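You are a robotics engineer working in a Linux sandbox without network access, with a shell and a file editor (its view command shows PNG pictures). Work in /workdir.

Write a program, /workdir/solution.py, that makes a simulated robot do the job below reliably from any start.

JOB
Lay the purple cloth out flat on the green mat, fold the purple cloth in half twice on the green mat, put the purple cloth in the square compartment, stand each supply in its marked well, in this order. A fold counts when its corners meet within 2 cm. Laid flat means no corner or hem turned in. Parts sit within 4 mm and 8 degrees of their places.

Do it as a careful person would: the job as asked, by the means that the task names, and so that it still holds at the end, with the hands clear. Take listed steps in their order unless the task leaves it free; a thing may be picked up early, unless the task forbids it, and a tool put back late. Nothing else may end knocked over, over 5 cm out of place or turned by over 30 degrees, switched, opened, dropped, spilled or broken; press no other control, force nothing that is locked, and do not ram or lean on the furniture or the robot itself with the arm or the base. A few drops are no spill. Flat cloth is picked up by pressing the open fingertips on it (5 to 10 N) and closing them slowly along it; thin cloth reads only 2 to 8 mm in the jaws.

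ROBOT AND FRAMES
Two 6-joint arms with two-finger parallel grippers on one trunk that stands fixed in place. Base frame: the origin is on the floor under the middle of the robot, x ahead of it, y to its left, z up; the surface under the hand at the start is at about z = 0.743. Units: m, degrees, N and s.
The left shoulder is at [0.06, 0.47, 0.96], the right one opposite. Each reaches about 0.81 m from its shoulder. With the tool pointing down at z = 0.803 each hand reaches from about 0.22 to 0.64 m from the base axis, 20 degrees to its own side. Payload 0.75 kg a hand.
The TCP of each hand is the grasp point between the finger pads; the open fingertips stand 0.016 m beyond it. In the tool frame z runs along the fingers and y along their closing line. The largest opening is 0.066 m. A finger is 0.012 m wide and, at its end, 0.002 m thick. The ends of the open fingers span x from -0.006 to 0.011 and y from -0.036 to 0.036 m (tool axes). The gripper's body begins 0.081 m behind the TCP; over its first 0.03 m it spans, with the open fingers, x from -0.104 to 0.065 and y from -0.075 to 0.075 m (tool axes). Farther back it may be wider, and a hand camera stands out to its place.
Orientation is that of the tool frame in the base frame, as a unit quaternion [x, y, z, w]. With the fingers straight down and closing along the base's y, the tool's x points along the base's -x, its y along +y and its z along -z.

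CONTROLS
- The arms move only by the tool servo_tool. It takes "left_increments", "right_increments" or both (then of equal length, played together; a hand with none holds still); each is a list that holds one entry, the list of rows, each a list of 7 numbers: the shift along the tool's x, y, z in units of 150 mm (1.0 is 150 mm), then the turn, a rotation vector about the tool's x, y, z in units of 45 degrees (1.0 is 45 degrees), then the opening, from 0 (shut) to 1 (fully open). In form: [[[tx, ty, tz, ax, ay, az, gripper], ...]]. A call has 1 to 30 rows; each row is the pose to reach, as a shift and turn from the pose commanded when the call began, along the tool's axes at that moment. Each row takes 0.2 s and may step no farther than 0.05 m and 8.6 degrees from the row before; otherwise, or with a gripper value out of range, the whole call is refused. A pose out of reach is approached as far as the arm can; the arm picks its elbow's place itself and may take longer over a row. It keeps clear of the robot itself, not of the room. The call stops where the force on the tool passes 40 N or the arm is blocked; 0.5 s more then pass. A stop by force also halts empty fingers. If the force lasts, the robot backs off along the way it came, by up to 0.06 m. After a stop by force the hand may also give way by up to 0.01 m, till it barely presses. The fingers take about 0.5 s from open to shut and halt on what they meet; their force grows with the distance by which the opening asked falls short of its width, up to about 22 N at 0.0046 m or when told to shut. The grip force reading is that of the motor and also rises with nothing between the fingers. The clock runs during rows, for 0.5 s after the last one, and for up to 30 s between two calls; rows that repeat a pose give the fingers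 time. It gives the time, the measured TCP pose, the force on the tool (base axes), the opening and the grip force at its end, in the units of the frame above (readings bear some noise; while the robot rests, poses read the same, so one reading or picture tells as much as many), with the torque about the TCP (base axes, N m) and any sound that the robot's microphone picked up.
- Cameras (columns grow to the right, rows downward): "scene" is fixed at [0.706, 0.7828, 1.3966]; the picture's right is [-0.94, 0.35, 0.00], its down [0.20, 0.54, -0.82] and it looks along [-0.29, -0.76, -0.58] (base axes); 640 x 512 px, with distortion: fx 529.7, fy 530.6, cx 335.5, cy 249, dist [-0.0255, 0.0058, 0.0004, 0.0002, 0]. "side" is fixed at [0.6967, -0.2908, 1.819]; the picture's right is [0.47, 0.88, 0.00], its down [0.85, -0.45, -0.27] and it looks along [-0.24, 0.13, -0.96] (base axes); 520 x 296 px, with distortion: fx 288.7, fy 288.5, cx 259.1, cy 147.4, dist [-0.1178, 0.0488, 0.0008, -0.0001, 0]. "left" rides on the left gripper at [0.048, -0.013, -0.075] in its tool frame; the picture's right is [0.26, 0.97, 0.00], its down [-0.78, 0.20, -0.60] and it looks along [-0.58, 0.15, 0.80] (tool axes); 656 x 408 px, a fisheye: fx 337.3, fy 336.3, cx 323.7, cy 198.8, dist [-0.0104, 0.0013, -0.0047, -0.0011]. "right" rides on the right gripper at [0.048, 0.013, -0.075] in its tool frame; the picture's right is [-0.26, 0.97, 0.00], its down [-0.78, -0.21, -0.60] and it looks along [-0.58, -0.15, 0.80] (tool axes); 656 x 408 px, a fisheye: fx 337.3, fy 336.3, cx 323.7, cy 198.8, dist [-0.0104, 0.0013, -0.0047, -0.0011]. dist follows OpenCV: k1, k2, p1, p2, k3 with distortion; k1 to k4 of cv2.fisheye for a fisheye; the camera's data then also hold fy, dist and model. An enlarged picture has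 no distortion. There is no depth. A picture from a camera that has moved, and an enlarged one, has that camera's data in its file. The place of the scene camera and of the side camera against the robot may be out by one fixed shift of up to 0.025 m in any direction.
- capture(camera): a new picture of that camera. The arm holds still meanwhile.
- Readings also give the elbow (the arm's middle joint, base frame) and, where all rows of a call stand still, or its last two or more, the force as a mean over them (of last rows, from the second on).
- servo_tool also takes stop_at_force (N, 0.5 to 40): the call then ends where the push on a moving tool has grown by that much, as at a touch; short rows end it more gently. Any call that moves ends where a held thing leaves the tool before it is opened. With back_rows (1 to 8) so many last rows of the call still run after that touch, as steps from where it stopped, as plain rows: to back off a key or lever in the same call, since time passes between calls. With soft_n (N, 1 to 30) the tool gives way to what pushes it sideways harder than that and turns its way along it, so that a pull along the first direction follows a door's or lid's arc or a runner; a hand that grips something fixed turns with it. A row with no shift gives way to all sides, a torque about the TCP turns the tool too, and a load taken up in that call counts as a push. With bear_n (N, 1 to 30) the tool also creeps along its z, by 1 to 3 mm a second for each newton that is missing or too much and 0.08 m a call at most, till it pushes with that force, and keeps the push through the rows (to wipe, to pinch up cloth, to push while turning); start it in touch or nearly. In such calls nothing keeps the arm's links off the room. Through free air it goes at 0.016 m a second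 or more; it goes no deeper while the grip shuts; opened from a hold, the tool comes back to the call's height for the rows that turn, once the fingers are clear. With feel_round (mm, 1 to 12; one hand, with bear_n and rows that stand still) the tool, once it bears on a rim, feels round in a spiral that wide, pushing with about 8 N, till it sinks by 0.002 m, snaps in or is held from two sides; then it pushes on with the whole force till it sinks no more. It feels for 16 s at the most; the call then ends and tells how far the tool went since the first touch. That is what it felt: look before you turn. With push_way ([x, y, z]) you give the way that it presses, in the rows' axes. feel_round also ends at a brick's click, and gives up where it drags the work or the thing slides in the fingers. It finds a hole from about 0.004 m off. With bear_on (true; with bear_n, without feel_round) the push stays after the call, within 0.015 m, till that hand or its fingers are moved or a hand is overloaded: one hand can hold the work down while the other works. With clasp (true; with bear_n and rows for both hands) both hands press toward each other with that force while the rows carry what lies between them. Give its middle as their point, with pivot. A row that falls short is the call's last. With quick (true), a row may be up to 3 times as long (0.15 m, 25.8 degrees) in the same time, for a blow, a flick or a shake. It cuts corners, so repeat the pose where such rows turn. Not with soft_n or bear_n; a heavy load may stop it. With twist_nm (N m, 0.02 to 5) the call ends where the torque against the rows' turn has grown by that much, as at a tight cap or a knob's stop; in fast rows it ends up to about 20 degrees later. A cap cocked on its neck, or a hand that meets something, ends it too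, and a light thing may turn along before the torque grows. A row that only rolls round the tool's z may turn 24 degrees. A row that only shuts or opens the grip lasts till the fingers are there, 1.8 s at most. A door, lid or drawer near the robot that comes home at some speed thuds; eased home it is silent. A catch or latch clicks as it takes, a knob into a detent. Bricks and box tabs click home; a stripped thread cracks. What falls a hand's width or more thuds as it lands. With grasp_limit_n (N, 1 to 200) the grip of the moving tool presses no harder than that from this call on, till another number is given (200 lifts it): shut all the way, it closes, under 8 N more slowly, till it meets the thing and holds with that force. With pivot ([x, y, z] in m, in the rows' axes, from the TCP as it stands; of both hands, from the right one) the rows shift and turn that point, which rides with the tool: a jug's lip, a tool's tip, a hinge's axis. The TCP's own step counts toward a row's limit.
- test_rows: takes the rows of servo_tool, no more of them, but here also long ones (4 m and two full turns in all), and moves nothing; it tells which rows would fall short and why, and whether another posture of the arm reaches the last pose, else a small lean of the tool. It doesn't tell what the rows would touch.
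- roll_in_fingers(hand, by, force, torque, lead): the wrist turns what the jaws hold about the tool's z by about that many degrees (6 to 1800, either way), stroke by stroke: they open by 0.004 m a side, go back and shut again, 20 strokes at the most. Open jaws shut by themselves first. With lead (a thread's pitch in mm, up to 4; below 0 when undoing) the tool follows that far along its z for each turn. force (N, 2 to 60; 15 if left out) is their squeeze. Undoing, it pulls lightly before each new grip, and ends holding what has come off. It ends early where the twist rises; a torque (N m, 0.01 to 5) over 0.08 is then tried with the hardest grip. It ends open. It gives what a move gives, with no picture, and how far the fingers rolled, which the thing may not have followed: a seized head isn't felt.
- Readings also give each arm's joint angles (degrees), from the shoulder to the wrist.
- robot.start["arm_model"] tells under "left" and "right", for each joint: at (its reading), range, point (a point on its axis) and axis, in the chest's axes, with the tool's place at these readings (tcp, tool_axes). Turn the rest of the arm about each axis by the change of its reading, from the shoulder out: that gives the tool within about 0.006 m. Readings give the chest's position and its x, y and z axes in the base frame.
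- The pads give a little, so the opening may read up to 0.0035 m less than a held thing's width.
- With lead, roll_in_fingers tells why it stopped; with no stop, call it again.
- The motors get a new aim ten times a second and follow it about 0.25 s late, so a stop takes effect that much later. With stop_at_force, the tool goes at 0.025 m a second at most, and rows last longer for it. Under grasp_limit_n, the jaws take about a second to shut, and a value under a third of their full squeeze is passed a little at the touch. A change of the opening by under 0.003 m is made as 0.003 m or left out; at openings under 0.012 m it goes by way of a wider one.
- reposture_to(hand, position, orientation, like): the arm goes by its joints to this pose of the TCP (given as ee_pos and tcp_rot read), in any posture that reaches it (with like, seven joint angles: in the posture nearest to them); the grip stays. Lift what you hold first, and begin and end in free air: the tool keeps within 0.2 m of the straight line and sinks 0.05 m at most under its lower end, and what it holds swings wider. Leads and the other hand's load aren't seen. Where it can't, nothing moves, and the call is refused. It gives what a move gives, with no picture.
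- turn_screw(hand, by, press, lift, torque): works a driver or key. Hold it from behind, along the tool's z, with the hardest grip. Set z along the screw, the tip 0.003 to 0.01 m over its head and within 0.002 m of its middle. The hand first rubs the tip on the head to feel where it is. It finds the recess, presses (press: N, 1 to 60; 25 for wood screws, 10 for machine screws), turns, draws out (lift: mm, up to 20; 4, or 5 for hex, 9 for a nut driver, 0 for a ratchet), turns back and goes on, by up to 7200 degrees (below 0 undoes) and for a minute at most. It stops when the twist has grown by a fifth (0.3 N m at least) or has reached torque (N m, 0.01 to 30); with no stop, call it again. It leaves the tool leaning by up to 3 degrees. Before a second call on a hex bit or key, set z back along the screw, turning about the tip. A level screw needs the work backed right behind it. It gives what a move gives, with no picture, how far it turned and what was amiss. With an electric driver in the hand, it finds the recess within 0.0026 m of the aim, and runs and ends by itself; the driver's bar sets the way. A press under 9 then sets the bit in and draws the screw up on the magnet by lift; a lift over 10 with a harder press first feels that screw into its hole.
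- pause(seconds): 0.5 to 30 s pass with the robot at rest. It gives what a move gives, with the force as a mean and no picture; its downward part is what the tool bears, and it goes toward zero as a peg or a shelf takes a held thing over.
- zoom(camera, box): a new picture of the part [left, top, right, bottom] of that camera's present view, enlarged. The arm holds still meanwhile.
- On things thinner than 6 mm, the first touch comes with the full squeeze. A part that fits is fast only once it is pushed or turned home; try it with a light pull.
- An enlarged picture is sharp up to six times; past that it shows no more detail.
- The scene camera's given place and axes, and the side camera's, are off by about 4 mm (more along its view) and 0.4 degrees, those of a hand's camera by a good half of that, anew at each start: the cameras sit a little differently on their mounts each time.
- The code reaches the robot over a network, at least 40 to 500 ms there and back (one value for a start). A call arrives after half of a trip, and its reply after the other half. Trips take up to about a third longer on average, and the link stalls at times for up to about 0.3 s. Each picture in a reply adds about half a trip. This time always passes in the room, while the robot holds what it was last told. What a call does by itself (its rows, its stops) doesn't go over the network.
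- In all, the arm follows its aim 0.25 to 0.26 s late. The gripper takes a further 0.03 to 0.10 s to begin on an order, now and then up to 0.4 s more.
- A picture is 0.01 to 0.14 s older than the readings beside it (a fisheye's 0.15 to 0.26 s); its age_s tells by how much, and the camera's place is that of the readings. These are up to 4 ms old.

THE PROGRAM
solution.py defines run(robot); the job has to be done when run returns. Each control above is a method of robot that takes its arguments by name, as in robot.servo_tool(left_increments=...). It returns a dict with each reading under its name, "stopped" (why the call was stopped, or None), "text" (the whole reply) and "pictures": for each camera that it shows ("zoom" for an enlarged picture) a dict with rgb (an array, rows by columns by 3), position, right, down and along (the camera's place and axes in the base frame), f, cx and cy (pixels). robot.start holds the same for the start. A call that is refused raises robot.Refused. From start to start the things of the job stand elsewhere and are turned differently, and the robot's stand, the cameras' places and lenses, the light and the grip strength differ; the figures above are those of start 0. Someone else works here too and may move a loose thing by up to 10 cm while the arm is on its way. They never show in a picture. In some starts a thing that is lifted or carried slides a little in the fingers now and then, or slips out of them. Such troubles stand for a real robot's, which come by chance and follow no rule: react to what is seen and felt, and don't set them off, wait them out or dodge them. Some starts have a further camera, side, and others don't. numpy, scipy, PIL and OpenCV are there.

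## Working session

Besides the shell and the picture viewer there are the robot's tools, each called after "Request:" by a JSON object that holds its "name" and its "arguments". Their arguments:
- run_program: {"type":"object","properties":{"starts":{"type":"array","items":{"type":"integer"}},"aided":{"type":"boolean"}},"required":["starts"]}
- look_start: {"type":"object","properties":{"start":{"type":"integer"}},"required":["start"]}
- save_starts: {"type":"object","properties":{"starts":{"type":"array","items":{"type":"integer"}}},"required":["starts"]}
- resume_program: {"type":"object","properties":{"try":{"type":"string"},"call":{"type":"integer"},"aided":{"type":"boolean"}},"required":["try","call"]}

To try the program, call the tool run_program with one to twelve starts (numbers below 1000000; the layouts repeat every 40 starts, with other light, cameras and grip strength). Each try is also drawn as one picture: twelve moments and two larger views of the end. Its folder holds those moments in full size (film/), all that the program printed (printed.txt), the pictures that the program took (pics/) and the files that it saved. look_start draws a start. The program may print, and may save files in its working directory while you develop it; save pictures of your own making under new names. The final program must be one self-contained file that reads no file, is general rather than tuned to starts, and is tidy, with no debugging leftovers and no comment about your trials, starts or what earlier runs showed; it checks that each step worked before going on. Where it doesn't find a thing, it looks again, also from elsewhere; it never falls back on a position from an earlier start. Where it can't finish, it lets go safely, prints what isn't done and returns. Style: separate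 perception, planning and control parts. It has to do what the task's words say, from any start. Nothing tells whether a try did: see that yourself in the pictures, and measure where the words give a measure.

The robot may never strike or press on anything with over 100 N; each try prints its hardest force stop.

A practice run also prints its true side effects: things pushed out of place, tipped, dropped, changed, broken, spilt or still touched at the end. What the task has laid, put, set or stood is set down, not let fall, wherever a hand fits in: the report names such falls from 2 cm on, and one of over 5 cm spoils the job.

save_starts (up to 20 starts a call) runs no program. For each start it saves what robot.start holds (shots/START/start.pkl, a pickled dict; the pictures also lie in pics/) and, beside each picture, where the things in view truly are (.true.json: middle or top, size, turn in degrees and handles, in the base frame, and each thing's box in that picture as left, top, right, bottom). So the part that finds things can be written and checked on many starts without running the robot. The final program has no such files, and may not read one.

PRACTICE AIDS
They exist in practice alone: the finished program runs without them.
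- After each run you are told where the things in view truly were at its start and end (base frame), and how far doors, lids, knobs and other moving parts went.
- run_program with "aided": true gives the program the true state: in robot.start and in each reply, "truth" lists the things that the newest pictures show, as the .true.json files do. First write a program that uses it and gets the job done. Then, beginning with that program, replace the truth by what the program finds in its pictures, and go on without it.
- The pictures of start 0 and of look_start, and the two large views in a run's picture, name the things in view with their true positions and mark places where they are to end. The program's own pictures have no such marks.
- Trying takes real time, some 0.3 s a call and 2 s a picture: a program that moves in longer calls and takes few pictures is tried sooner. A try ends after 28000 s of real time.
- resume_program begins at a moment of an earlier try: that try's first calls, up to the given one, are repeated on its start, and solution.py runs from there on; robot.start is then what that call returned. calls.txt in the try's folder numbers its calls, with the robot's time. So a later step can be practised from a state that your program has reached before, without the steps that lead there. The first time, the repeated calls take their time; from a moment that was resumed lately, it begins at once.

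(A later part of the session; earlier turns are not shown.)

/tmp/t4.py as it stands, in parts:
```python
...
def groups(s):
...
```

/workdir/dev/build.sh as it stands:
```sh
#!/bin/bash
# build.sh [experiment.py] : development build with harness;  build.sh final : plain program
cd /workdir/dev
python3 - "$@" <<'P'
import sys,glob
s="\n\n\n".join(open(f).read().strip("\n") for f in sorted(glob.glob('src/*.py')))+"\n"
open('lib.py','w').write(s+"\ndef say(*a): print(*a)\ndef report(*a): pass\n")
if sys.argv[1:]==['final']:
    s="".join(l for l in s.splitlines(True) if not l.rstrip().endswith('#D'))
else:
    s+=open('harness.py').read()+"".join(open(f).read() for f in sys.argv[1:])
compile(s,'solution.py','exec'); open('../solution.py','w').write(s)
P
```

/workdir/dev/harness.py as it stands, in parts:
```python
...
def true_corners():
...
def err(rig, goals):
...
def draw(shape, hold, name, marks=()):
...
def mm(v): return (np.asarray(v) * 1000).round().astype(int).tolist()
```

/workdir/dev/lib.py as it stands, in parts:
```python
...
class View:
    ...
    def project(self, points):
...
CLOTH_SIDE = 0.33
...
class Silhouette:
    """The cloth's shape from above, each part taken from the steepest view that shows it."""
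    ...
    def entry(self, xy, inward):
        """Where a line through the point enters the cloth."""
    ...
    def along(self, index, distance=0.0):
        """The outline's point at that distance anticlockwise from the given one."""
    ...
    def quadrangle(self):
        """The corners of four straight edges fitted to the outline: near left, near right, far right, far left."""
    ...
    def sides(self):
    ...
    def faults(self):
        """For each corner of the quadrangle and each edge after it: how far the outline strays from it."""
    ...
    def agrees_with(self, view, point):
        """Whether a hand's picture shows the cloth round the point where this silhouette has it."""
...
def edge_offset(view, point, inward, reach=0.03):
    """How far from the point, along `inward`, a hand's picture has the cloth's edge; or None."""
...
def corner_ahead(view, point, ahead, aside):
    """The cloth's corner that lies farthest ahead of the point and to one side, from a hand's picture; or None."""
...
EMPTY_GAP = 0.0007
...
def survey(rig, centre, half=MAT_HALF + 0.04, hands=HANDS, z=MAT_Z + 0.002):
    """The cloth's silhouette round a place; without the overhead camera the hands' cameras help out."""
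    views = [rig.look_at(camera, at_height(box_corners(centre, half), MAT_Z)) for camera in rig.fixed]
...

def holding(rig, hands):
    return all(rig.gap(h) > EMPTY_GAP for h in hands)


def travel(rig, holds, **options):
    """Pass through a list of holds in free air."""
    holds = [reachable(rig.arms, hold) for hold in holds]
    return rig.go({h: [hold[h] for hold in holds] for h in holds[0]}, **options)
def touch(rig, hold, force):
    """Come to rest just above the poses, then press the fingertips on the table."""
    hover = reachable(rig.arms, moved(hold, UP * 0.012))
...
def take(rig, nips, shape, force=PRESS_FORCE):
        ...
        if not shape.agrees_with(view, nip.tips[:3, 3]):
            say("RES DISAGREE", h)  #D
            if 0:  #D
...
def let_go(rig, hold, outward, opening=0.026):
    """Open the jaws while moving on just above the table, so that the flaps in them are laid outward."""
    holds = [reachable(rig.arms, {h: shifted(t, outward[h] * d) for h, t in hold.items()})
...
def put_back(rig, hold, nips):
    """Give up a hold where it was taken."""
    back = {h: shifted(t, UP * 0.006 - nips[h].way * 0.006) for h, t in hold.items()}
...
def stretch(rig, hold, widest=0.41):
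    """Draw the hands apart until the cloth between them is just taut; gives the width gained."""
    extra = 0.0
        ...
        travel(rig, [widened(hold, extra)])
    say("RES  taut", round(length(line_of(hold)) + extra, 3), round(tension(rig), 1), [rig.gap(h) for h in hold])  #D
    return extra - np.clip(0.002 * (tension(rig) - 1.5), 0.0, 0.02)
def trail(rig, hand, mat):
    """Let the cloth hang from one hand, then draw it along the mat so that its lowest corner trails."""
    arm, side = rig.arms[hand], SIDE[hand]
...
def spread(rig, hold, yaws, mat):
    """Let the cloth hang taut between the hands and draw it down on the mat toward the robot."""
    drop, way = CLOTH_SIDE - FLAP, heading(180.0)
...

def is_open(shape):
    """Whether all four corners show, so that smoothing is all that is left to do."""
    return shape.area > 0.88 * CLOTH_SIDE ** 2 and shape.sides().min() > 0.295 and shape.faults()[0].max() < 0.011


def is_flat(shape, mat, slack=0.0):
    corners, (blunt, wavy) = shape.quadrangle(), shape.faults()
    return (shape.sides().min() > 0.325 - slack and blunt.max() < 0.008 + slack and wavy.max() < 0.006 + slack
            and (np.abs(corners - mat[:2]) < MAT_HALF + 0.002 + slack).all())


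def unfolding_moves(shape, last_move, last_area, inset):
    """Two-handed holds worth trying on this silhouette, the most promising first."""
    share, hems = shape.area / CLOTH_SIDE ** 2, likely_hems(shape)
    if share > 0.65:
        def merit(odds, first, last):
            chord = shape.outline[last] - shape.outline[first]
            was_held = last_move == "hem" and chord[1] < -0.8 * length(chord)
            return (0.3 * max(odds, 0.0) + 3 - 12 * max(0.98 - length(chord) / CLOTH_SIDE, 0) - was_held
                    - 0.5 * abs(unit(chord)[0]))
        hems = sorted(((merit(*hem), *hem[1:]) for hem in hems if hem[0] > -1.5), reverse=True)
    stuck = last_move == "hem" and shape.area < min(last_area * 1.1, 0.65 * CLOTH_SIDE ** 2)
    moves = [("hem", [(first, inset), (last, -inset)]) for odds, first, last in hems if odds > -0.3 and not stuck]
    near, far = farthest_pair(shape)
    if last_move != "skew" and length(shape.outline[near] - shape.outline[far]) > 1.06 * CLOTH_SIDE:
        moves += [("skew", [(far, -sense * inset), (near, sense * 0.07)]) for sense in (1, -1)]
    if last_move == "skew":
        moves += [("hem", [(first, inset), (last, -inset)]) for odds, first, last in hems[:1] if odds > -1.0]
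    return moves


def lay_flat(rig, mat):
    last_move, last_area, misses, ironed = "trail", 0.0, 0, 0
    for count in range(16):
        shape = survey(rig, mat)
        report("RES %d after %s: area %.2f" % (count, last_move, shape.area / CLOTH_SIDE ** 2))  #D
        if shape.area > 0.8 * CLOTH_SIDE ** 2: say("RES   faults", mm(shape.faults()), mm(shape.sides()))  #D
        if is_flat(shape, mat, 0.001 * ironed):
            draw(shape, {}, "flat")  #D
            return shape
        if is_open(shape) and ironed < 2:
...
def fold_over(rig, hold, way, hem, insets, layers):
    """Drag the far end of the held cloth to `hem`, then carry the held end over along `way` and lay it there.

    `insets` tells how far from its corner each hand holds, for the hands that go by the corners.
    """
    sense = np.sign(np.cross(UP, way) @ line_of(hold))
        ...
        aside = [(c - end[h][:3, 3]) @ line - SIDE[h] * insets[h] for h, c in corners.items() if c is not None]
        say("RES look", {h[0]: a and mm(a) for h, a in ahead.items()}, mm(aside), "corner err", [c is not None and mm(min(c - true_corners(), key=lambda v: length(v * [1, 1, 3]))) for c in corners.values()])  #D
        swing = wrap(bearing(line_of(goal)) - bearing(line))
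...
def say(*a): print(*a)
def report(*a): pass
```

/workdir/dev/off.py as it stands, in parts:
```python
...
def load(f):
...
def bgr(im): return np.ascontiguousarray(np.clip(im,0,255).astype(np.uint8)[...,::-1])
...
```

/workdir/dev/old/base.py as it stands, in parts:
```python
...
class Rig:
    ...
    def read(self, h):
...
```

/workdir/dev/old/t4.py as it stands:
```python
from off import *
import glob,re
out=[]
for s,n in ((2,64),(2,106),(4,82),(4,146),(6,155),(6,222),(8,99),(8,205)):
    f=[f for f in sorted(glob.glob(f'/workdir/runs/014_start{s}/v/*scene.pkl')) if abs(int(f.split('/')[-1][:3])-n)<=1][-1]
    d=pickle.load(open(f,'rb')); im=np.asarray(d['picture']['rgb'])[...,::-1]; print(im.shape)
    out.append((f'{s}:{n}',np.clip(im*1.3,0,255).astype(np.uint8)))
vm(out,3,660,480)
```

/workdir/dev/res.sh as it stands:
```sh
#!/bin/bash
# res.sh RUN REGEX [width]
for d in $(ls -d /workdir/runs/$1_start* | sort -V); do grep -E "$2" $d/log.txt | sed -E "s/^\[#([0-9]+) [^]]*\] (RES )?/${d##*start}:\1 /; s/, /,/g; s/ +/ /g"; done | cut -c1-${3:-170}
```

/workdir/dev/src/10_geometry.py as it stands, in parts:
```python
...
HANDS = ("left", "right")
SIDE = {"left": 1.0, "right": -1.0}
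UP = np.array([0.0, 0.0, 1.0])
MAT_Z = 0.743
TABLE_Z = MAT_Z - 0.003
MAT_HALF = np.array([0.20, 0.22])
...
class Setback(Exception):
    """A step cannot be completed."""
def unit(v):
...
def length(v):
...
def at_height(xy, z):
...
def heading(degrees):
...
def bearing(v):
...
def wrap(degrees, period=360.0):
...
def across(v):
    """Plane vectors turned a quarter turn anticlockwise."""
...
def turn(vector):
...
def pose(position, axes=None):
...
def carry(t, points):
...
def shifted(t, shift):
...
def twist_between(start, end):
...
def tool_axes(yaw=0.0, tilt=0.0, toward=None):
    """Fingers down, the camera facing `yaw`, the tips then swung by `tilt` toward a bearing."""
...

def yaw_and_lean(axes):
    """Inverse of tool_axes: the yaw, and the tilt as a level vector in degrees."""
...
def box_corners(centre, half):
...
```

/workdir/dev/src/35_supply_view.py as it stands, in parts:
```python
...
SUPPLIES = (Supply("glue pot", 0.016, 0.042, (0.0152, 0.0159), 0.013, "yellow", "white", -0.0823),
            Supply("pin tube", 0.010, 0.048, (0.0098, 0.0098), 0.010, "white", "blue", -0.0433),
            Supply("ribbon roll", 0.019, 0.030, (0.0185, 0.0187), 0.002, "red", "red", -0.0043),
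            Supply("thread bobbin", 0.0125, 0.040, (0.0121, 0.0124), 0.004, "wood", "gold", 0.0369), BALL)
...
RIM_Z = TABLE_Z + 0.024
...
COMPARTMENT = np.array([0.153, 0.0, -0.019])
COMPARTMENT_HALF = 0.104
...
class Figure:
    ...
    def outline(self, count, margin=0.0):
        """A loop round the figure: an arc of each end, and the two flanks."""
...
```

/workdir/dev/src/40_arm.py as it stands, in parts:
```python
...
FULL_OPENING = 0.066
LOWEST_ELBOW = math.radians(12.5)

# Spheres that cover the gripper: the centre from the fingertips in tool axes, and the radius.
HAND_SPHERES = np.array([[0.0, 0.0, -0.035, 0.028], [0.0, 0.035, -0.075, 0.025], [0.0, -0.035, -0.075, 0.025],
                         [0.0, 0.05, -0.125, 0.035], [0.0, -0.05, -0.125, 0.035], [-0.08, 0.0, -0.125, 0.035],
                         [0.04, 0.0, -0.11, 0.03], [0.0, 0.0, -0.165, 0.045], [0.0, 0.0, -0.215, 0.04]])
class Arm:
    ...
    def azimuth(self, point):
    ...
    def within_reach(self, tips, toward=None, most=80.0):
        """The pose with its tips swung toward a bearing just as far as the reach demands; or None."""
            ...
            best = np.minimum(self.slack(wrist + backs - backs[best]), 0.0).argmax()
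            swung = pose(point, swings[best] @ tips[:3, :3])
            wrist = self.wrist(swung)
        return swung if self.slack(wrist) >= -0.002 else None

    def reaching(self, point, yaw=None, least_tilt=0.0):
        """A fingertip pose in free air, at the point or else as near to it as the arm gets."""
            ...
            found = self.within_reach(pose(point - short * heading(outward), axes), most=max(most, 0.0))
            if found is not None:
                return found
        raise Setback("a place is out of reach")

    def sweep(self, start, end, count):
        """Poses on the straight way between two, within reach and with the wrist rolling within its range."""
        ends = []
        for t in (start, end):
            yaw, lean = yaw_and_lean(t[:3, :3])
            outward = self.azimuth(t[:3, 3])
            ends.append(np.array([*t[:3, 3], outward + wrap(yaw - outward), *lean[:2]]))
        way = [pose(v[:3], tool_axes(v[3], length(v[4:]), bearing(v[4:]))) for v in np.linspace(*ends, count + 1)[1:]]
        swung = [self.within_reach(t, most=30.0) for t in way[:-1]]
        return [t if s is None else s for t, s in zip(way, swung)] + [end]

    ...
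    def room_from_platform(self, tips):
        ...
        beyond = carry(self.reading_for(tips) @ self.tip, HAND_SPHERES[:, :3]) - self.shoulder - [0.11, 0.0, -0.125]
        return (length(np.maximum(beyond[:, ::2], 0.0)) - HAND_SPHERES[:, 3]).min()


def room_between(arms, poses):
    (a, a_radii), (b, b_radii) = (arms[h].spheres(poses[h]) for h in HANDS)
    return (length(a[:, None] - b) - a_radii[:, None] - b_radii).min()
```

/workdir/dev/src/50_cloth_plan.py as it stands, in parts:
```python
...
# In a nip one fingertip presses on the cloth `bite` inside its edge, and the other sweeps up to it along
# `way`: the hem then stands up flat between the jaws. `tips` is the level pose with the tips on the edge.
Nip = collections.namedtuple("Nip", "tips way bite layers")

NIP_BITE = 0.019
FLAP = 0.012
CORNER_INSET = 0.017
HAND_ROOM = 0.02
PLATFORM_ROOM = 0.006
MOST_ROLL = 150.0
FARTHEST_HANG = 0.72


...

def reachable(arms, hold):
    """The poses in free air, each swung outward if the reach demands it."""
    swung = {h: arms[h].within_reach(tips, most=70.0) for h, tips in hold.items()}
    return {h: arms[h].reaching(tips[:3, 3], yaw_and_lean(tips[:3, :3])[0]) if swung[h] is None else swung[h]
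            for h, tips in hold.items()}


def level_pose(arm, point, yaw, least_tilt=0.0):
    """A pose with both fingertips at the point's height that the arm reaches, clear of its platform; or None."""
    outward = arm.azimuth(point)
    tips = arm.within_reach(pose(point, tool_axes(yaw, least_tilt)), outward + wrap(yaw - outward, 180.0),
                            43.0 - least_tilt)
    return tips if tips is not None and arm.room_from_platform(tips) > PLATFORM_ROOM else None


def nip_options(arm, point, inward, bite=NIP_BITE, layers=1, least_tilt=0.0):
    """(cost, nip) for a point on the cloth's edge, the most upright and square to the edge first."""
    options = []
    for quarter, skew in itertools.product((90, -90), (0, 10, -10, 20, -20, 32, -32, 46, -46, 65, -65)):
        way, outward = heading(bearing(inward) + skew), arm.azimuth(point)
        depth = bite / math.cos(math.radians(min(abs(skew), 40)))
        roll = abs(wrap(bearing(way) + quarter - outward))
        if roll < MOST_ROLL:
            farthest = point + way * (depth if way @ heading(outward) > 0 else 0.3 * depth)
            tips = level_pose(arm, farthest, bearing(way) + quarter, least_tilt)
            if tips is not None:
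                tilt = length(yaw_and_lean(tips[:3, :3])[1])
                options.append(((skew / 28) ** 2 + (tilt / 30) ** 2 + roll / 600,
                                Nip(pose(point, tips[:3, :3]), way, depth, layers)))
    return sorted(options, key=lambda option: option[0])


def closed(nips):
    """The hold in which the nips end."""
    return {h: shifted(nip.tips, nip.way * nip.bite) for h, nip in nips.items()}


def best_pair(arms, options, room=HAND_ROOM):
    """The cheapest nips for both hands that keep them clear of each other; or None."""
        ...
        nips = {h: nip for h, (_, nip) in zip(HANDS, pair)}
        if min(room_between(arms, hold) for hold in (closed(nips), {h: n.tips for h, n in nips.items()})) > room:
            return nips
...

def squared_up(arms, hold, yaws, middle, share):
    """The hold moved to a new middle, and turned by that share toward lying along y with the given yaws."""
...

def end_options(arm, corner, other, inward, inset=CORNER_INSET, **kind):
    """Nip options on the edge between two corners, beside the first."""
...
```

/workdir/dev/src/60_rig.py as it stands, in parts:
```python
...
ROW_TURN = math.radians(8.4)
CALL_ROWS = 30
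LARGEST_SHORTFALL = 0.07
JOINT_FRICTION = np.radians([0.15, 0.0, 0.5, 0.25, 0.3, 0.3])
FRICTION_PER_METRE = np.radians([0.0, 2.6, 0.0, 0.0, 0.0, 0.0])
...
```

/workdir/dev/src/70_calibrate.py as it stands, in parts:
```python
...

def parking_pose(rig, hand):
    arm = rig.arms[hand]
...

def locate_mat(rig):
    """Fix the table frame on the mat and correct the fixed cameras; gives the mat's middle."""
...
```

```bash
cd /workdir/dev; ./res.sh 022 "DISAGREE" 60 | tr '\n' ';'; python3 - <<'P'
p='src/40_arm.py'; s=open(p).read()
s=s.replace('''LOWEST_ELBOW = math.radians(12.5)
''','''LOWEST_ELBOW = math.radians(12.5)
MOST_ROLL = 150.0
PLATFORM_ROOM = 0.022
HAND_ROOM = 0.015
''')
s=s.replace('''            if found is not None:
                return found
        raise Setback("a place is out of reach")
''','''            if found is not None:
                return self.off_platform(found)
        raise Setback("a place is out of reach")

    def level_pose(self, point, yaw, least_tilt=0.0):
        """A pose with both fingertips at the point's height that the arm reaches, clear of its platform; or None."""
        outward = self.azimuth(point)
        tips = self.within_reach(pose(point, tool_axes(yaw, least_tilt)), outward + wrap(yaw - outward, 180.0),
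                                 43.0 - least_tilt)
        if tips is None or abs(wrap(yaw - outward)) > MOST_ROLL:
            return None
        tips = self.off_platform(tips, 180.0 + wrap(yaw, 180.0))
        return tips if self.room_from_platform(tips) > PLATFORM_ROOM else None
''')
s=s.replace('''- HAND_SPHERES[:, 3]).min()

''','''- HAND_SPHERES[:, 3]).min()

    def off_platform(self, tips, toward=180.0):
        """The pose with its tips swung toward a bearing just as far as the platform demands."""
        poses = (swung(tips, toward, tilt) for tilt in range(0, 31, 2))
        return next((t for t in poses if self.room_from_platform(t) > PLATFORM_ROOM), tips)

''')
s=s.replace('''            swung = pose(point, swings[best] @ tips[:3, :3])
            wrist = self.wrist(swung)
        return swung if''','''            found = pose(point, swings[best] @ tips[:3, :3])
            wrist = self.wrist(found)
        return found if''').replace('''        swung = [self.within_reach(t, most=30.0) for t in way[:-1]]
        return [t if s is None else s for t, s in zip(way, swung)] + [end]''','''        reached = [self.within_reach(t, most=30.0) for t in way[:-1]]
        return [t if r is None else r for t, r in zip(way, reached)] + [end]''').replace("def sweep(","def straight_way(")
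open(p,'w').write(s)
p='src/60_rig.py'; s=open(p).read(); s=s.replace(".sweep(",".straight_way("); open(p,'w').write(s)
p='src/10_geometry.py'; s=open(p).read()
s=s.replace('''def yaw_and_lean(axes):''','''def swung(tips, toward, degrees):
    """The pose turned about its fingertips so that they point more toward a bearing."""
    return pose(tips[:3, 3], turn(np.cross(heading(toward), UP) * math.radians(degrees)) @ tips[:3, :3])


def tilt_of(axis):
    """The angle between a unit vector and the vertical, in degrees."""
    return math.degrees(math.acos(min(abs(axis[2]), 1.0)))


def yaw_and_lean(axes):''')
open(p,'w').write(s)

p='src/50_cloth_plan.py'; s=open(p).read()
s=s.replace('''FLAP = 0.012
CORNER_INSET = 0.017
HAND_ROOM = 0.02
PLATFORM_ROOM = 0.006
MOST_ROLL = 150.0
FARTHEST_HANG = 0.72
''','''FLAP = 0.013
CORNER_INSET = 0.018
CURL_ROOM = 0.045
SWEEP_BITE = 0.04
NEAREST_NIP = 0.268
FARTHEST_HANG = 0.72
''')
s=s.replace('''`tips` is the level pose with the tips on the edge.
''','''`tips` is the level pose with the tips on the edge.
# A sweep is the reverse: the inner fingertip pins the cloth while the other one strokes it flat up to the edge.
''')
a=s.index("def reachable("); b=s.index("def closed(")
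s=s[:a]+'''def reachable(arms, hold):
    """The poses in free air, leaning as the reach, the platform and the other hand demand."""
    poses = {}
    for h, tips in hold.items():
        found = arms[h].within_reach(tips, most=70.0)
        poses[h] = (arms[h].reaching(tips[:3, 3], yaw_and_lean(tips[:3, :3])[0]) if found is None
                    else arms[h].off_platform(found))
    if len(poses) == 2:
        near = min(poses, key=lambda h: poses[h][0, 3])
        for _ in range(12):
            if room_between(arms, poses) < HAND_ROOM:
                poses[near] = swung(poses[near], bearing(-SIDE[near] * line_of(poses)), 2.0)
    return poses


def nip_options(arm, point, inward, bite=NIP_BITE, layers=1, least_tilt=0.0):
    """(cost, nip) for a point on the cloth's edge, the most upright and square to the edge first."""
    options, outward = [], arm.azimuth(point)
    for quarter, skew in itertools.product((90, -90), (0, 10, -10, 20, -20, 32, -32, 46, -46, 65, -65)):
        way, depth = heading(bearing(inward) + skew), bite / math.cos(math.radians(min(abs(skew), 40)))
        farthest = point + way * (depth if way @ heading(outward) > 0 else 0.3 * depth)
        tips = arm.level_pose(farthest if point[0] > 0.35 else point + 0.3 * depth * way, bearing(way) + quarter, least_tilt)
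        if tips is not None:
            cost = (skew / 28) ** 2 + (tilt_of(tips[:3, 2]) / 30) ** 2 + abs(wrap(bearing(way) + quarter - outward)) / 600
            options.append((cost, Nip(pose(point, tips[:3, :3]), way, depth, layers)))
    return sorted(options, key=lambda option: option[0])


def astride(nip, opening, step):
    """The pose with the inner fingertip at the nip's bite and the outer one lower by `step`."""
    roll = turn(np.cross(nip.way, UP) * step / max(opening, 0.01))
    return pose(nip.tips[:3, 3] + nip.way * (nip.bite - opening / 2), roll @ nip.tips[:3, :3])


'''+s[b:]
s=s.replace("def best_pair(arms, options, room=HAND_ROOM):","def best_pair(arms, options):").replace("for h, n in nips.items()})) > room:","for h, n in nips.items()})) > HAND_ROOM:")
a=s.index("def squared_up(")
m=open('src/75_cloth_moves.py').read()
s=s[:a]+m[m.index("def unfolding_moves("):m.index("def lay_flat(")]+s[a:]
a=s.index("def end_options(")
s=s[:a]+'''def is_open(shape):
    """Whether the cloth lies so nearly square that smoothing may do the rest."""
    return shape.area > 0.85 * CLOTH_SIDE ** 2 and shape.sides().min() > 0.28 and shape.faults()[0].max() < 0.032


def is_flat(shape, mat, slack=0.0):
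    corners, (blunt, wavy) = shape.quadrangle(), shape.faults()
    return (shape.sides().min() > 0.325 - slack and blunt.max() < 0.008 + slack and wavy.max() < 0.006 + slack
            and (np.abs(corners - mat[:2]) < MAT_HALF + 0.002 + slack).all())


def rough_spots(shape, held_corners=()):
    """(point, inward, bite) of the sweeps that lay out turned or raised corners and hems."""
    corners, (blunt, wavy), sides = shape.quadrangle(), shape.faults(), shape.sides()
    spots = []
    for k, corner in enumerate(corners):
        if k in held_corners or blunt[k] > 0.0065 or (not held_corners and min(sides[k - 1], sides[k]) < 0.325):
            spots.append((corner, unit(corners.mean(0) - corner), blunt[k]))
        hem = np.linspace(corner, corners[(k + 1) % 4], 40)[4:-4]
        missing = -shape.depth(hem)
        if missing.max() > 0.005 + 0.003 * bool(held_corners):
            spots.append((hem[missing.argmax()], across(unit(hem[-1] - hem[0])), missing.max()))
    return [(at_height(point, MAT_Z), inward, np.clip(2 * missing + 0.022, 0.045, 0.075)) for point, inward, missing in spots]


def sweep_turns(arms, spots):
    """The nips for sweeping the spots, for both hands at once where they have room."""
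    queues = {h: [] for h in HANDS}
    for point, inward, bite in spots:
        options = {h: nip_options(arms[h], point, inward, bite) for h in HANDS}
        able = [h for h in HANDS if options[h]]
        if able:
            hand = min(able, key=lambda h: options[h][0][0] - 2 * SIDE[h] * point[1])
            queues[hand].append(options[hand])
    turns = []
    for pair in itertools.zip_longest(*queues.values()):
        both = all(pair) and best_pair(arms, [options[:4] for options in pair])
        turns += [both] if both else [{h: options[0][1]} for h, options in zip(HANDS, pair) if options]
    return turns


def end_options(arm, corners, own, other, inset=CORNER_INSET, **kind):
    """Nip options on the edge between two of a quadrangle's corners, beside the first."""
    run = unit(corners[other] - corners[own])
    inward = across(run) * np.sign(across(run) @ (corners.mean(0) - corners[own]))
    return nip_options(arm, at_height(corners[own] + inset * run, MAT_Z), inward, **kind)


def second_fold_nips(arms, corners):
    """Nips on both ends of the folded cloth's right edge: the right hand upright, the left leaning away from it."""
    kind = dict(bite=NIP_BITE + 0.002, layers=2)
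    right = end_options(arms["right"], corners, 2, 1, **kind)[:3]
    pairs = (best_pair(arms, [end_options(arms["left"], corners, 1, 2, least_tilt=tilt, **kind)[:8], right])
             for tilt in (20, 26, 32, 38))
    return next(filter(None, pairs), None)


def turn_between(corners, frame):
    """By how many degrees a quadrangle has to turn to lie square with a frame."""
    return wrap(bearing(frame[:3, 0]) - bearing(corners[2] + corners[3] - corners[0] - corners[1]), 90.0)
'''
open(p,'w').write(s)
P
cat > src/75_cloth_moves.py <<'P'
# ======================================================================================
# Control: handling the cloth
# ======================================================================================

PRESS_FORCE = 8.0
GATHERED_GAP = 0.008
TAUT_FORCE = 3.5
FINGER_STEP = {1: 0.00045, 2: 0.0013, 4: 0.002}


def survey(rig, centre, half=MAT_HALF + 0.04, hands=HANDS, z=MAT_Z + 0.002):
    """The cloth's silhouette round a place; without the overhead camera the hands' cameras help out."""
    views = [rig.look_at(camera, at_height(box_corners(centre, half), MAT_Z)) for camera in rig.fixed]
    if "side" not in rig.fixed:
        aside = 0.16 + 0.10 * (len(hands) - 1)
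        rig.go({h: [rig.arms[h].reaching(centre + [-0.03, aside * SIDE[h], 0.36], -90 * SIDE[h])] for h in hands},
               opening=FULL_OPENING, rest=True)
        views += [rig.look(h) for h in hands]
    shape = Silhouette(views, centre, z=z)
    if not shape.found:
        raise Setback("the purple cloth was not found")
    return shape


def travel(rig, holds, **options):
    """Pass through a list of holds in free air."""
    holds = [reachable(rig.arms, hold) for hold in holds]
    rig.go({h: [hold[h] for hold in holds] for h in holds[0]}, **options)


def touch(rig, hold, force):
    """Come to rest just above the poses, then press the fingertips on the table."""
    rig.settle(reachable(rig.arms, moved(hold, UP * 0.012)), 0.0015, 2)
    rig.follow({h: [shifted(t, UP * 0.004), shifted(t, rig.give(h, -UP * force / 2))] for h, t in hold.items()})
    say("  first force", [rig.force(h).round(1) for h in hold])  #D
    for _ in range(2):
        excess = {h: rig.force(h) - UP * force for h in hold}
        shifts = {h: rig.give(h, 0.6 * np.clip(f, -7, 7)) for h, f in excess.items() if length(f / [4, 4, 2]) > 1}
        if shifts:
            rig.push(shifts)
    say("  force", err(rig, hold), [rig.force(h).round(1) for h in hold], "level", [round(float(rig.tips(h)[2, 1]) * 57.3, 1) for h in hold])  #D


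def stroke(rig, courses, widths):
    """Move the jaws through the widths while the pressing hands go through the matching poses."""
    rig.work({h: [twist_between(poses[0], t) for t in poses[1:]] for h, poses in courses.items()}, widths[1:])


def nip_edge(rig, nips, shape):
    """Check the cloth's edge from close by and nip it; gives the hold, or None if the cloth is no longer there."""
    widths = np.linspace(max(nip.bite for nip in nips.values()) + 0.008, GATHERED_GAP, 7)
    hover = {h: astride(nip, widths[0], FINGER_STEP[nip.layers]) for h, nip in nips.items()}
    travel(rig, [moved(hover, UP * 0.09), moved(hover, UP * 0.035)], opening=widths[0], rest=True)
    aimed = {}
    for h, nip in nips.items():
        view = rig.look(h)
        if not shape.agrees_with(view, nip.tips[:3, 3]):
            say("RES DISAGREE", h)  #D
            return None
        offset = edge_offset(view, nip.tips[:3, 3] + UP * 0.002 * nip.layers, nip.way)
        say("  edge", h, offset and mm(offset))  #D
        aimed[h] = nip._replace(tips=shifted(nip.tips, nip.way * np.clip(offset or 0.0, -0.015, 0.015 / nip.layers ** 3)))
    courses = {h: [astride(nip, w, FINGER_STEP[nip.layers]) for w in widths] for h, nip in aimed.items()}
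    touch(rig, {h: poses[0] for h, poses in courses.items()}, PRESS_FORCE)
    stroke(rig, courses, widths)
    rig.push({h: [nip.way * 0.003 + rig.give(h, UP * PRESS_FORCE * ease) for ease in (0.3, 0.5, 0.7, 1.0)]
              for h, nip in nips.items()}, [GATHERED_GAP, 0.0])
    return closed(aimed)


def release(rig, hold, opening=0.012):
    """Open the jaws a little and rise, which leaves the flaps standing where they are."""
    rig.grip(hold, opening)
    travel(rig, [moved(hold, UP * 0.035)], pace=0.02)


def let_go(rig, hold, outward, opening=0.026):
    """Open the jaws while moving on just above the table, so that the flaps in them are laid outward."""
    holds = [reachable(rig.arms, moved(hold, outward * d)) for d in (0.004, 0.008, 0.013, 0.022, 0.036)]
    rig.follow({h: [step[h] for step in holds] for h in hold}, np.array([0.3, 0.6, 1.0]) * opening)


def put_back(rig, hold, nips):
    """Give up a hold where it was taken."""
    back = {h: shifted(t, UP * 0.005 - nips[h].way * 0.006) for h, t in hold.items()}
    travel(rig, [back], pace=0.02)
    release(rig, back)
    park(rig)


def pick_up(rig, nips, shape, least_gap=EMPTY_GAP):
    """A hold with cloth in every hand, which is lifted a little; or else None, with the hands parked."""
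    hold = nips and nip_edge(rig, nips, shape)
    if not hold:
        park(rig)
        return None
    travel(rig, [moved(hold, UP * 0.04)], opening=0.0, pace=0.014)
    nipped(rig, nips)  #D
    if all(rig.gap(h) > least_gap for h in hold):
        return hold
    put_back(rig, hold, nips)
    return None


def sweep(rig, spots, beyond=0.012):
    """Pin the cloth inside each spot with one fingertip and stroke it flat with the other."""
    for nips in sweep_turns(rig.arms, spots):
        widths = np.linspace(0.003, min(max(nip.bite for nip in nips.values()) + beyond, 0.064), 8)
        rises = np.minimum(widths / 20, 0.001)
        courses = {h: [shifted(astride(nip, w, -rise), UP * rise / 2) for w, rise in zip(widths, rises)]
                   for h, nip in nips.items()}
        first, last = ({h: poses[k] for h, poses in courses.items()} for k in (0, -1))
        travel(rig, [moved(first, UP * 0.08), moved(first, UP * 0.012)], opening=widths[0], rest=True)
        touch(rig, first, 7.0)
        stroke(rig, courses, widths)
        park(rig, list(nips))


def tension(rig):
    line = unit(rig.place("left") - rig.place("right"))
    return line @ (rig.force("right") - rig.force("left")) / 2


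def stretch(rig, hold, widest=0.36):
    """Draw the hands apart until the cloth between them is just taut; gives the width gained."""
    extra = 0.0
    while tension(rig) < TAUT_FORCE and length(line_of(hold)) + extra < widest and holding(rig, hold):
        extra += 0.016
        travel(rig, [widened(hold, extra)])
    say("RES  taut", round(length(line_of(hold)) + extra, 3), round(tension(rig), 1), [rig.gap(h) for h in hold])  #D
    return min(extra - np.clip(0.002 * (tension(rig) - 1.5), 0.0, 0.02), widest - length(line_of(hold)))


def trail(rig, hand, mat):
    """Let the cloth hang from one hand, then draw it along the mat so that its lowest corner trails."""
    arm, side = rig.arms[hand], SIDE[hand]
    near, far = max(mat[0] - 0.17, 0.27), min(mat[0] + 0.19, 0.63)
    places = [at_height(rig.place(hand), max(rig.place(hand)[2] - MAT_Z, 0.10)), at_height(mat, 0.46),
              [near, mat[1] - 0.02 - 0.17 * side, 0.48], [near + 0.05, mat[1] + 0.02 * side, 0.32],
              [far - 0.02, mat[1] + 0.18 * side, 0.035], [far, mat[1] + 0.19 * side, 0.008]]
    poses = [arm.reaching(np.add(place, UP * MAT_Z), -50 * side) for place in places]
    rig.go({hand: poses})
    let_go(rig, {hand: poses[-1]}, heading(35 * side))
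    park(rig)


def spread(rig, hold, yaws, mat, aside):
    """Let the cloth hang taut between the hands and draw it down on the mat toward the robot."""
    drop, way = CLOTH_SIDE - FLAP, heading(180.0)
    last = work_centre(mat) + [FLAP - CLOTH_SIDE / 2, aside, 0.006]
    run = min(drop + 0.11, FARTHEST_HANG - last[0])
    start, first = middle_of(hold) + UP * 0.08, last - way * run + UP * (drop + 0.04)
    extra = max(0.23 - length(line_of(hold)), 0.0)
    rise = [widened(squared_up(rig.arms, hold, yaws, start + share * (first - start) + UP * lift, share), share * extra)
            for share, lift in ((0.5, 0.12), (1.0, 0.0))]
    travel(rig, [moved(hold, UP * 0.08)] + rise)
    end = moved(widened(rise[-1], stretch(rig, rise[-1])), last - first)
    travel(rig, draping(end, way, drop, run))
    say("laid", err(rig, end), round(tension(rig), 1), [rig.gap(h) for h in hold])  #D
    let_go(rig, end, way)
    park(rig)


def iron(rig, shape, centre):
    """Press on two corners with shut fingers and drag the open cloth to a place, which also smooths it."""
    corners, inset = shape.quadrangle(), 0.02
    away = -1.0 if shape.centre[0] > centre[0] - 0.002 else 1.0
    starts = {}
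    for h, (own, opposite, other) in zip(HANDS, ((0, 3, 1), (1, 2, 0)) if away < 0 else ((3, 0, 2), (2, 1, 3))):
        inward = unit(corners[opposite] - corners[own])
        edge = shape.entry(corners[own] + inset * unit(corners[other] - corners[own]), inward)
        starts[h] = at_height(edge + 0.012 * inward, MAT_Z)
    x = np.mean([start[0] for start in starts.values()])
    x += away * max(away * (centre[0] - x) + CLOTH_SIDE / 2 - 0.01, 0.018)
    width = max(length(starts["left"] - starts["right"]) + 0.002, CLOTH_SIDE - 2 * inset + 0.008)
    shifts = {h: np.array([x, centre[1] + SIDE[h] * width / 2, MAT_Z]) - starts[h] for h in HANDS}
    hold = {}
    for h, arm in rig.arms.items():
        for back in np.arange(0.0, 0.2, 0.005):
            place = starts[h] + shifts[h] + [-away * back, 0.0, 0.0]
            tips = arm.reaching(place, None if away > 0 else -10 * SIDE[h])
            hold[h] = shifted(tips, -shifts[h])
            if length(tips[:3, 3] - place) < 0.001:
                break
    hold = reachable(rig.arms, hold)
    travel(rig, [moved(hold, UP * 0.08), moved(hold, UP * 0.012)], opening=0.0, rest=True)
    touch(rig, hold, 5.0)
    rig.push({h: np.outer(np.linspace(0, 1, 7)[1:], shifts[h]) for h in HANDS})
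    park(rig)


def slide(rig, shape, goal, swing):
    """Press on the folded cloth with the right hand's open fingers and slide it to a place, turning it."""
    arm, start = rig.arms["right"], at_height(shape.centre, MAT_Z + 0.003)
    farther = max(start, at_height(goal, start[2]), key=lambda point: length(point - arm.shoulder))
    hold = {"right": pose(start, arm.reaching(farther)[:3, :3])}
    travel(rig, [moved(hold, UP * 0.08), moved(hold, UP * 0.02)], opening=0.06, rest=True)
    touch(rig, hold, 7.0)
    twist = np.append(at_height(goal, start[2]) - start, UP * math.radians(swing))
    rig.work({"right": np.outer(np.linspace(0, 1, 11)[1:], twist)})
    say("  slid", rig.force("right"), mm(rig.place("right") - at_height(goal, MAT_Z)))  #D
    park(rig, ["right"])


def fold_over(rig, hold, way, hem, insets, layers):
    """Drag the far end of the held cloth to `hem`, then carry the held end over along `way` and lay it there.

    `insets` tells how far from its corner each hand holds, for the hands that go by the corners.
    """
    sense = np.sign(np.cross(UP, way) @ line_of(hold))
    swing = wrap(bearing(way) + 90 * sense - bearing(line_of(hold)))
    end = placed(hold, hem - way * FLAP, swing)
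    stages = [moved(hold, UP * 0.07)] + [moved(end, UP * up - way * back) for back, up in ((0.19, 0.18), (0.14, 0.135))]
    for back, up, reach in ((0.065, 0.07, 0.06), (0.028, 0.038, 0.028)):
        travel(rig, stages + [moved(end, UP * up - way * back)], pace=0.025, rest=True)
        if not holding(rig, hold):
            raise Setback("the cloth slipped from the fingers")
        stages, views, line = [], {h: rig.look(h) for h in HANDS}, unit(line_of(end))
        z = MAT_Z + 0.002 * layers
        ahead = {h: edge_offset(views[h], at_height(end[h][:3, 3] + way * FLAP, z), -way, reach) for h in HANDS}
        seen = [a for a in ahead.values() if a is not None] or [0.0]
        goal = {h: shifted(end[h], -way * (seen[0] if ahead[h] is None else ahead[h])) for h in HANDS}
        corners = {h: corner_ahead(views[h], at_height(rig.place(h), z), way, SIDE[h] * line) for h in insets}
        aside = [(c - end[h][:3, 3]) @ line - SIDE[h] * insets[h] for h, c in corners.items() if c is not None]
        say("RES look", {h[0]: a and mm(a) for h, a in ahead.items()}, mm(aside), "corner err", [c is not None and mm(min(c - true_corners(), key=lambda v: length(v * [1, 1, 3]))) for c in corners.values()])  #D
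        swing = wrap(bearing(line_of(goal)) - bearing(line))
        end = placed(end, middle_of(goal) + line * np.clip((aside or [0.0])[0], -reach, reach), swing)
        way = heading(bearing(way) + swing)
    end = moved(end, UP * (0.002 + 0.004 * layers))
    travel(rig, [moved(end, UP * 0.012 - way * 0.006), end], pace=0.02, rest=True)
    stacked(rig, "laid %s" % err(rig, end), way, True)  #D
    release(rig, end)
    park(rig)
    stacked(rig, "released", way)  #D
    sweep(rig, [(at_height(t[:3, 3] + way * FLAP, MAT_Z + 0.001 * layers), -way, SWEEP_BITE) for t in end.values()])
    stacked(rig, "swept", way)  #D


def drag_into(rig, hold, compartment, flap):
    """Draw the folded cloth by its crease over the compartment's wall and lay it on the floor."""
    tips, way = hold["right"], -compartment[:3, 1]
    end = compartment[:3, 3] + way * (CLOTH_SIDE / 4 - flap)
    end += compartment[:3, 0] * VARIANT["aside"]  #D
    wall = end - way * (COMPARTMENT_HALF + CLOTH_SIDE / 4 - flap)
    places = [at_height(wall - way * 0.03, RIM_Z + 0.016), at_height(wall + way * 0.03, RIM_Z + 0.016),
              end - way * 0.06 + UP * 0.016, end + UP * 0.01]
    holds = [{"right": pose(place, tips[:3, :3])} for place in places]
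    travel(rig, holds, pace=0.02, rest=True)
    stacked(rig, "dragged", way)  #D
    release(rig, holds[-1], 0.022)
    sweep(rig, [(end + way * flap, -way, flap + 0.03)], beyond=-0.008)
P
cat > src/77_cloth_steps.py <<'P'
# ======================================================================================
# Control: the cloth's steps of the job
# ======================================================================================


def fetch_heap(rig, mat, bite):
    """Bring the cloth from beside the mat onto it."""
    centre = mat + [0.08, 0.35, 0.0]
    shape = survey(rig, centre, 0.24, ["left"], MAT_Z)
    angles = shape.angles(0.02)
    for index in sorted(shape.tips(), key=lambda k: angles[k] / 2000 + 0.3 * shape.outline[k, 1]
                        - length(shape.outline[k] - shape.centre)):
        nips = single_nip(rig.arms, shape, index, bite, ["left"], TABLE_Z)
        if nips:
            break
    draw(shape, closed(nips), "heap")  #D
    if not pick_up(rig, nips, shape):
        return False
    rig.go({"left": [rig.arms["left"].reaching(at_height(shape.centre + [0.02, -0.05], MAT_Z + 0.44))]})
    trail(rig, "left", mat)
    return True


def smooth_out(rig, shape, mat):
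    """Sweep and drag the open cloth in turn until it lies flat; gives its last silhouette."""
    for count in range(5):
        draw(shape, {}, "smooth%d" % count, [s[0] for s in rough_spots(shape, (0, 1) if count == 0 else ())])  #D
        if count % 2:
            iron(rig, shape, work_centre(mat))
        else:
            sweep(rig, rough_spots(shape, (0, 1) if count == 0 else ()))
        worst, shape = np.max(shape.faults()), survey(rig, mat)
        say("RES   smoothed", count, mm(shape.faults()), mm(shape.sides()), "open", SPY.truth["purple cloth"]["lies_open"], mm(SPY.truth["purple cloth"]["top_z"] - MAT_Z), mm(true_corners()[:, 2] - MAT_Z))  #D
        if is_flat(shape, mat, 0.0005 * count) or (count == 2 and np.max(shape.faults()) > max(worst - 0.002, 0.011)):
            break
    return shape


def lay_flat(rig, mat):
    last_move, last_area, misses = "trail", 0.0, 0
    for count in range(14):
        shape = survey(rig, mat)
        report("RES %d after %s: area %.2f" % (count, last_move, shape.area / CLOTH_SIDE ** 2))  #D
        if shape.area > 0.8 * CLOTH_SIDE ** 2: say("RES   faults", mm(shape.faults()), mm(shape.sides()))  #D
        if is_open(shape) and not misses:
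            shape = smooth_out(rig, shape, mat)
            if is_flat(shape, mat, 0.002):
                draw(shape, {}, "flat")  #D
                return shape
        bite = NIP_BITE + 0.002 + 0.008 * (misses % 4)
        plans = ((move, spots, double_nip(rig.arms, shape, spots, bite))
                 for move, spots in unfolding_moves(shape, last_move, last_area, bite - 0.002)[misses // 2:])
        move, spots, (nips, yaws) = next((plan for plan in plans if plan[2]), ("trail", None, (None, None)))
        nips = nips or next(filter(None, (single_nip(rig.arms, shape, k, bite) for k in farthest_pair(shape))), None)
        draw(shape, closed(nips), move)  #D
        hold = pick_up(rig, nips, shape)
        if not hold:
            misses += 1
            continue
        last_move, last_area, misses = move, shape.area, 0
        if yaws:
            overhang = abs(max(spots, key=lambda spot: shape.along(*spot)[1])[1])
            spread(rig, hold, yaws, mat, 0.0 if move == "hem" else -0.012 - 0.4 * overhang)
        else:
            trail(rig, *hold, mat)
    raise Setback("the cloth could not be laid flat")


def curl_corner(rig, shape, mat):
    """Bend up the edge at the far right corner, so that the fingers get under both layers for the second fold."""
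    for _ in range(3):
        nips = {"right": end_options(rig.arms["right"], shape.quadrangle(), 2, 1, VARIANT["curl_inset"])[0][1]}
        hold = pick_up(rig, nips, shape)
        if hold:
            put_back(rig, hold, nips)
        shape = survey(rig, mat)
        report("RES curled"); draw(shape, {}, "curled")  #D
        if hold:
            break
    return shape


def first_fold(rig, shape, mat):
    """Fold the near hem over to the far one; gives the new silhouette."""
    if shape.quadrangle()[:2, 0].min() < NEAREST_NIP:
        iron(rig, shape, np.array([NEAREST_NIP + CLOTH_SIDE / 2 + 0.008, shape.centre[1]]))
        shape = survey(rig, mat)
    shape = curl_corner(rig, shape, mat)
    for _ in range(4):
        corners = shape.quadrangle()
        hold = pick_up(rig, best_pair(rig.arms, [end_options(rig.arms["left"], corners, 0, 1),
                                                 end_options(rig.arms["right"], corners, 1, 0, CURL_ROOM)]), shape)
        if hold:
            hem = np.array([max(0.475, mat[0] - 0.005), mat[1] + 0.008, MAT_Z])
            fold_over(rig, hold, heading(-14.0), hem, {"left": CORNER_INSET, "right": CURL_ROOM - 0.004}, 1)
            return survey(rig, mat)
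        shape = survey(rig, mat)
    raise Setback("the cloth's hem could not be picked up")


def second_fold(rig, shape, mat):
    """Fold the right end over to the left one; gives the new silhouette."""
    for _ in range(5):
        corners = shape.quadrangle()
        nips = second_fold_nips(rig.arms, corners)
        hold = pick_up(rig, nips, shape)
        if hold and both_layers(rig, hold, nips):
            way = unit(at_height(corners[0] + corners[3] - corners[1] - corners[2], 0.0))
            end = at_height((corners[0] + corners[3]) / 2, MAT_Z)
            fold_over(rig, hold, way, end - way * (end[1] - mat[1] - 0.005) / way[1], {"right": CORNER_INSET}, 2)
            return survey(rig, mat)
        if hold:
            put_back(rig, hold, nips)
        shape = survey(rig, mat)
    raise Setback("both layers of the cloth could not be picked up")


def stow_cloth(rig, shape, mat):
    """Slide the folded cloth in front of the compartment and draw it in; gives its silhouette there."""
    for _ in range(6):
        compartment = survey_case(rig, mat) @ pose(COMPARTMENT)
        before = np.clip(carry(compartment, [0.0, 0.255, 0.0])[:2], mat[:2] - MAT_HALF + 0.1, mat[:2] + MAT_HALF - 0.1)
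        corners = shape.quadrangle()
        swing = turn_between(corners, compartment)
        if abs(swing) > 5 or (np.abs(shape.centre - before) > [0.012, 0.025]).any():
            slide(rig, shape, before, swing)
            stacked(rig, "slid", heading(-90.0))  #D
        else:
            bite = VARIANT["bite"]
            options = end_options(rig.arms["right"], corners, 1, 2, shape.sides()[1] / 2 + VARIANT["aside"], bite=bite, layers=4)
            hold = pick_up(rig, {"right": options[0][1]}, shape)
            if hold:
                drag_into(rig, hold, compartment, bite - 0.004)
                return survey(rig, compartment[:3, 3], 0.16, ["right"])
        shape = survey(rig, mat)
    raise Setback("the folded cloth could not be picked up")
P
python3 - <<'P'
p='/workdir/dev/src/70_calibrate.py'; s=open(p).read()
a=s.index("def parking_pose("); b=s.index("def locate_mat(")
park=s[a:b]; open(p,'w').write(s[:a]+s[b:])
p='/workdir/dev/src/60_rig.py'; s=open(p).read()
s=s.replace("CALL_ROWS = 30\n","CALL_ROWS = 30\nEMPTY_GAP = 0.0007\n")
s+='''

def holding(rig, hands):
    return all(rig.opening[h] == 0.0 and rig.gap(h) > EMPTY_GAP for h in hands)


'''+park+'''def retreat(rig, mat):
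    """After a setback: set down on the mat whatever the hands still hold, let go and park them."""
    full = [h for h in HANDS if holding(rig, [h])]
    for h in set(HANDS).difference(full):
        park(rig, [h])
    if full:
        stops = {}
        for h in full:
            here, yaw = rig.place(h), yaw_and_lean(rig.tips(h)[:3, :3])[0]
            there = mat + [-0.05, 0.1 * SIDE[h], 0.03]
            if (np.abs(here - mat)[:2] < MAT_HALF - 0.03).all():
                there[:2] = here[:2]
            high = max(here[2], MAT_Z + 0.09)
            stops[h] = [rig.arms[h].reaching(p, yaw) for p in (at_height(here, high), at_height(there, high), there)]
        holds = [reachable(rig.arms, dict(zip(full, poses))) for poses in zip(*stops.values())]
        rig.go({h: [hold[h] for hold in holds] for h in full}, pace=0.03)
        rig.grip(full, max(rig.gap(h) for h in full) + 0.02)
        park(rig, full)
'''
open(p,'w').write(s)
P
```

```text
(no output)
```

```bash
cd /workdir/dev; ./build.sh; cat > /tmp/t5.py <<'P'
import sys; sys.path.insert(0,'/tmp')
from t4 import *
tiles=[]
for s,k in ((9,2),(6,3)):
    v=load(groups(s)[k][7]); im=bgr(v.rgb*1.2); t=v.d['tips']['right'][:3,3]; u=SUPPLIES[k]
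    for d,c in (((0.065,0.03),(0,255,0)),((0.065,0.0),(255,255,0)),((0.065,-0.05),(0,255,255)),((0.065,0.13),(0,0,255))):
        for p in v.project(at_height(t-[*d,0],RIM_Z-0.009)+heading(np.arange(0,360,15))*u.radius): cv2.circle(im,(int(p[0]),int(p[1])),2,c,-1)
    tiles.append((v.name,im))
vm(tiles,2,560,350)
P
python3 /tmp/t5.py
```

```text
(no output)
```

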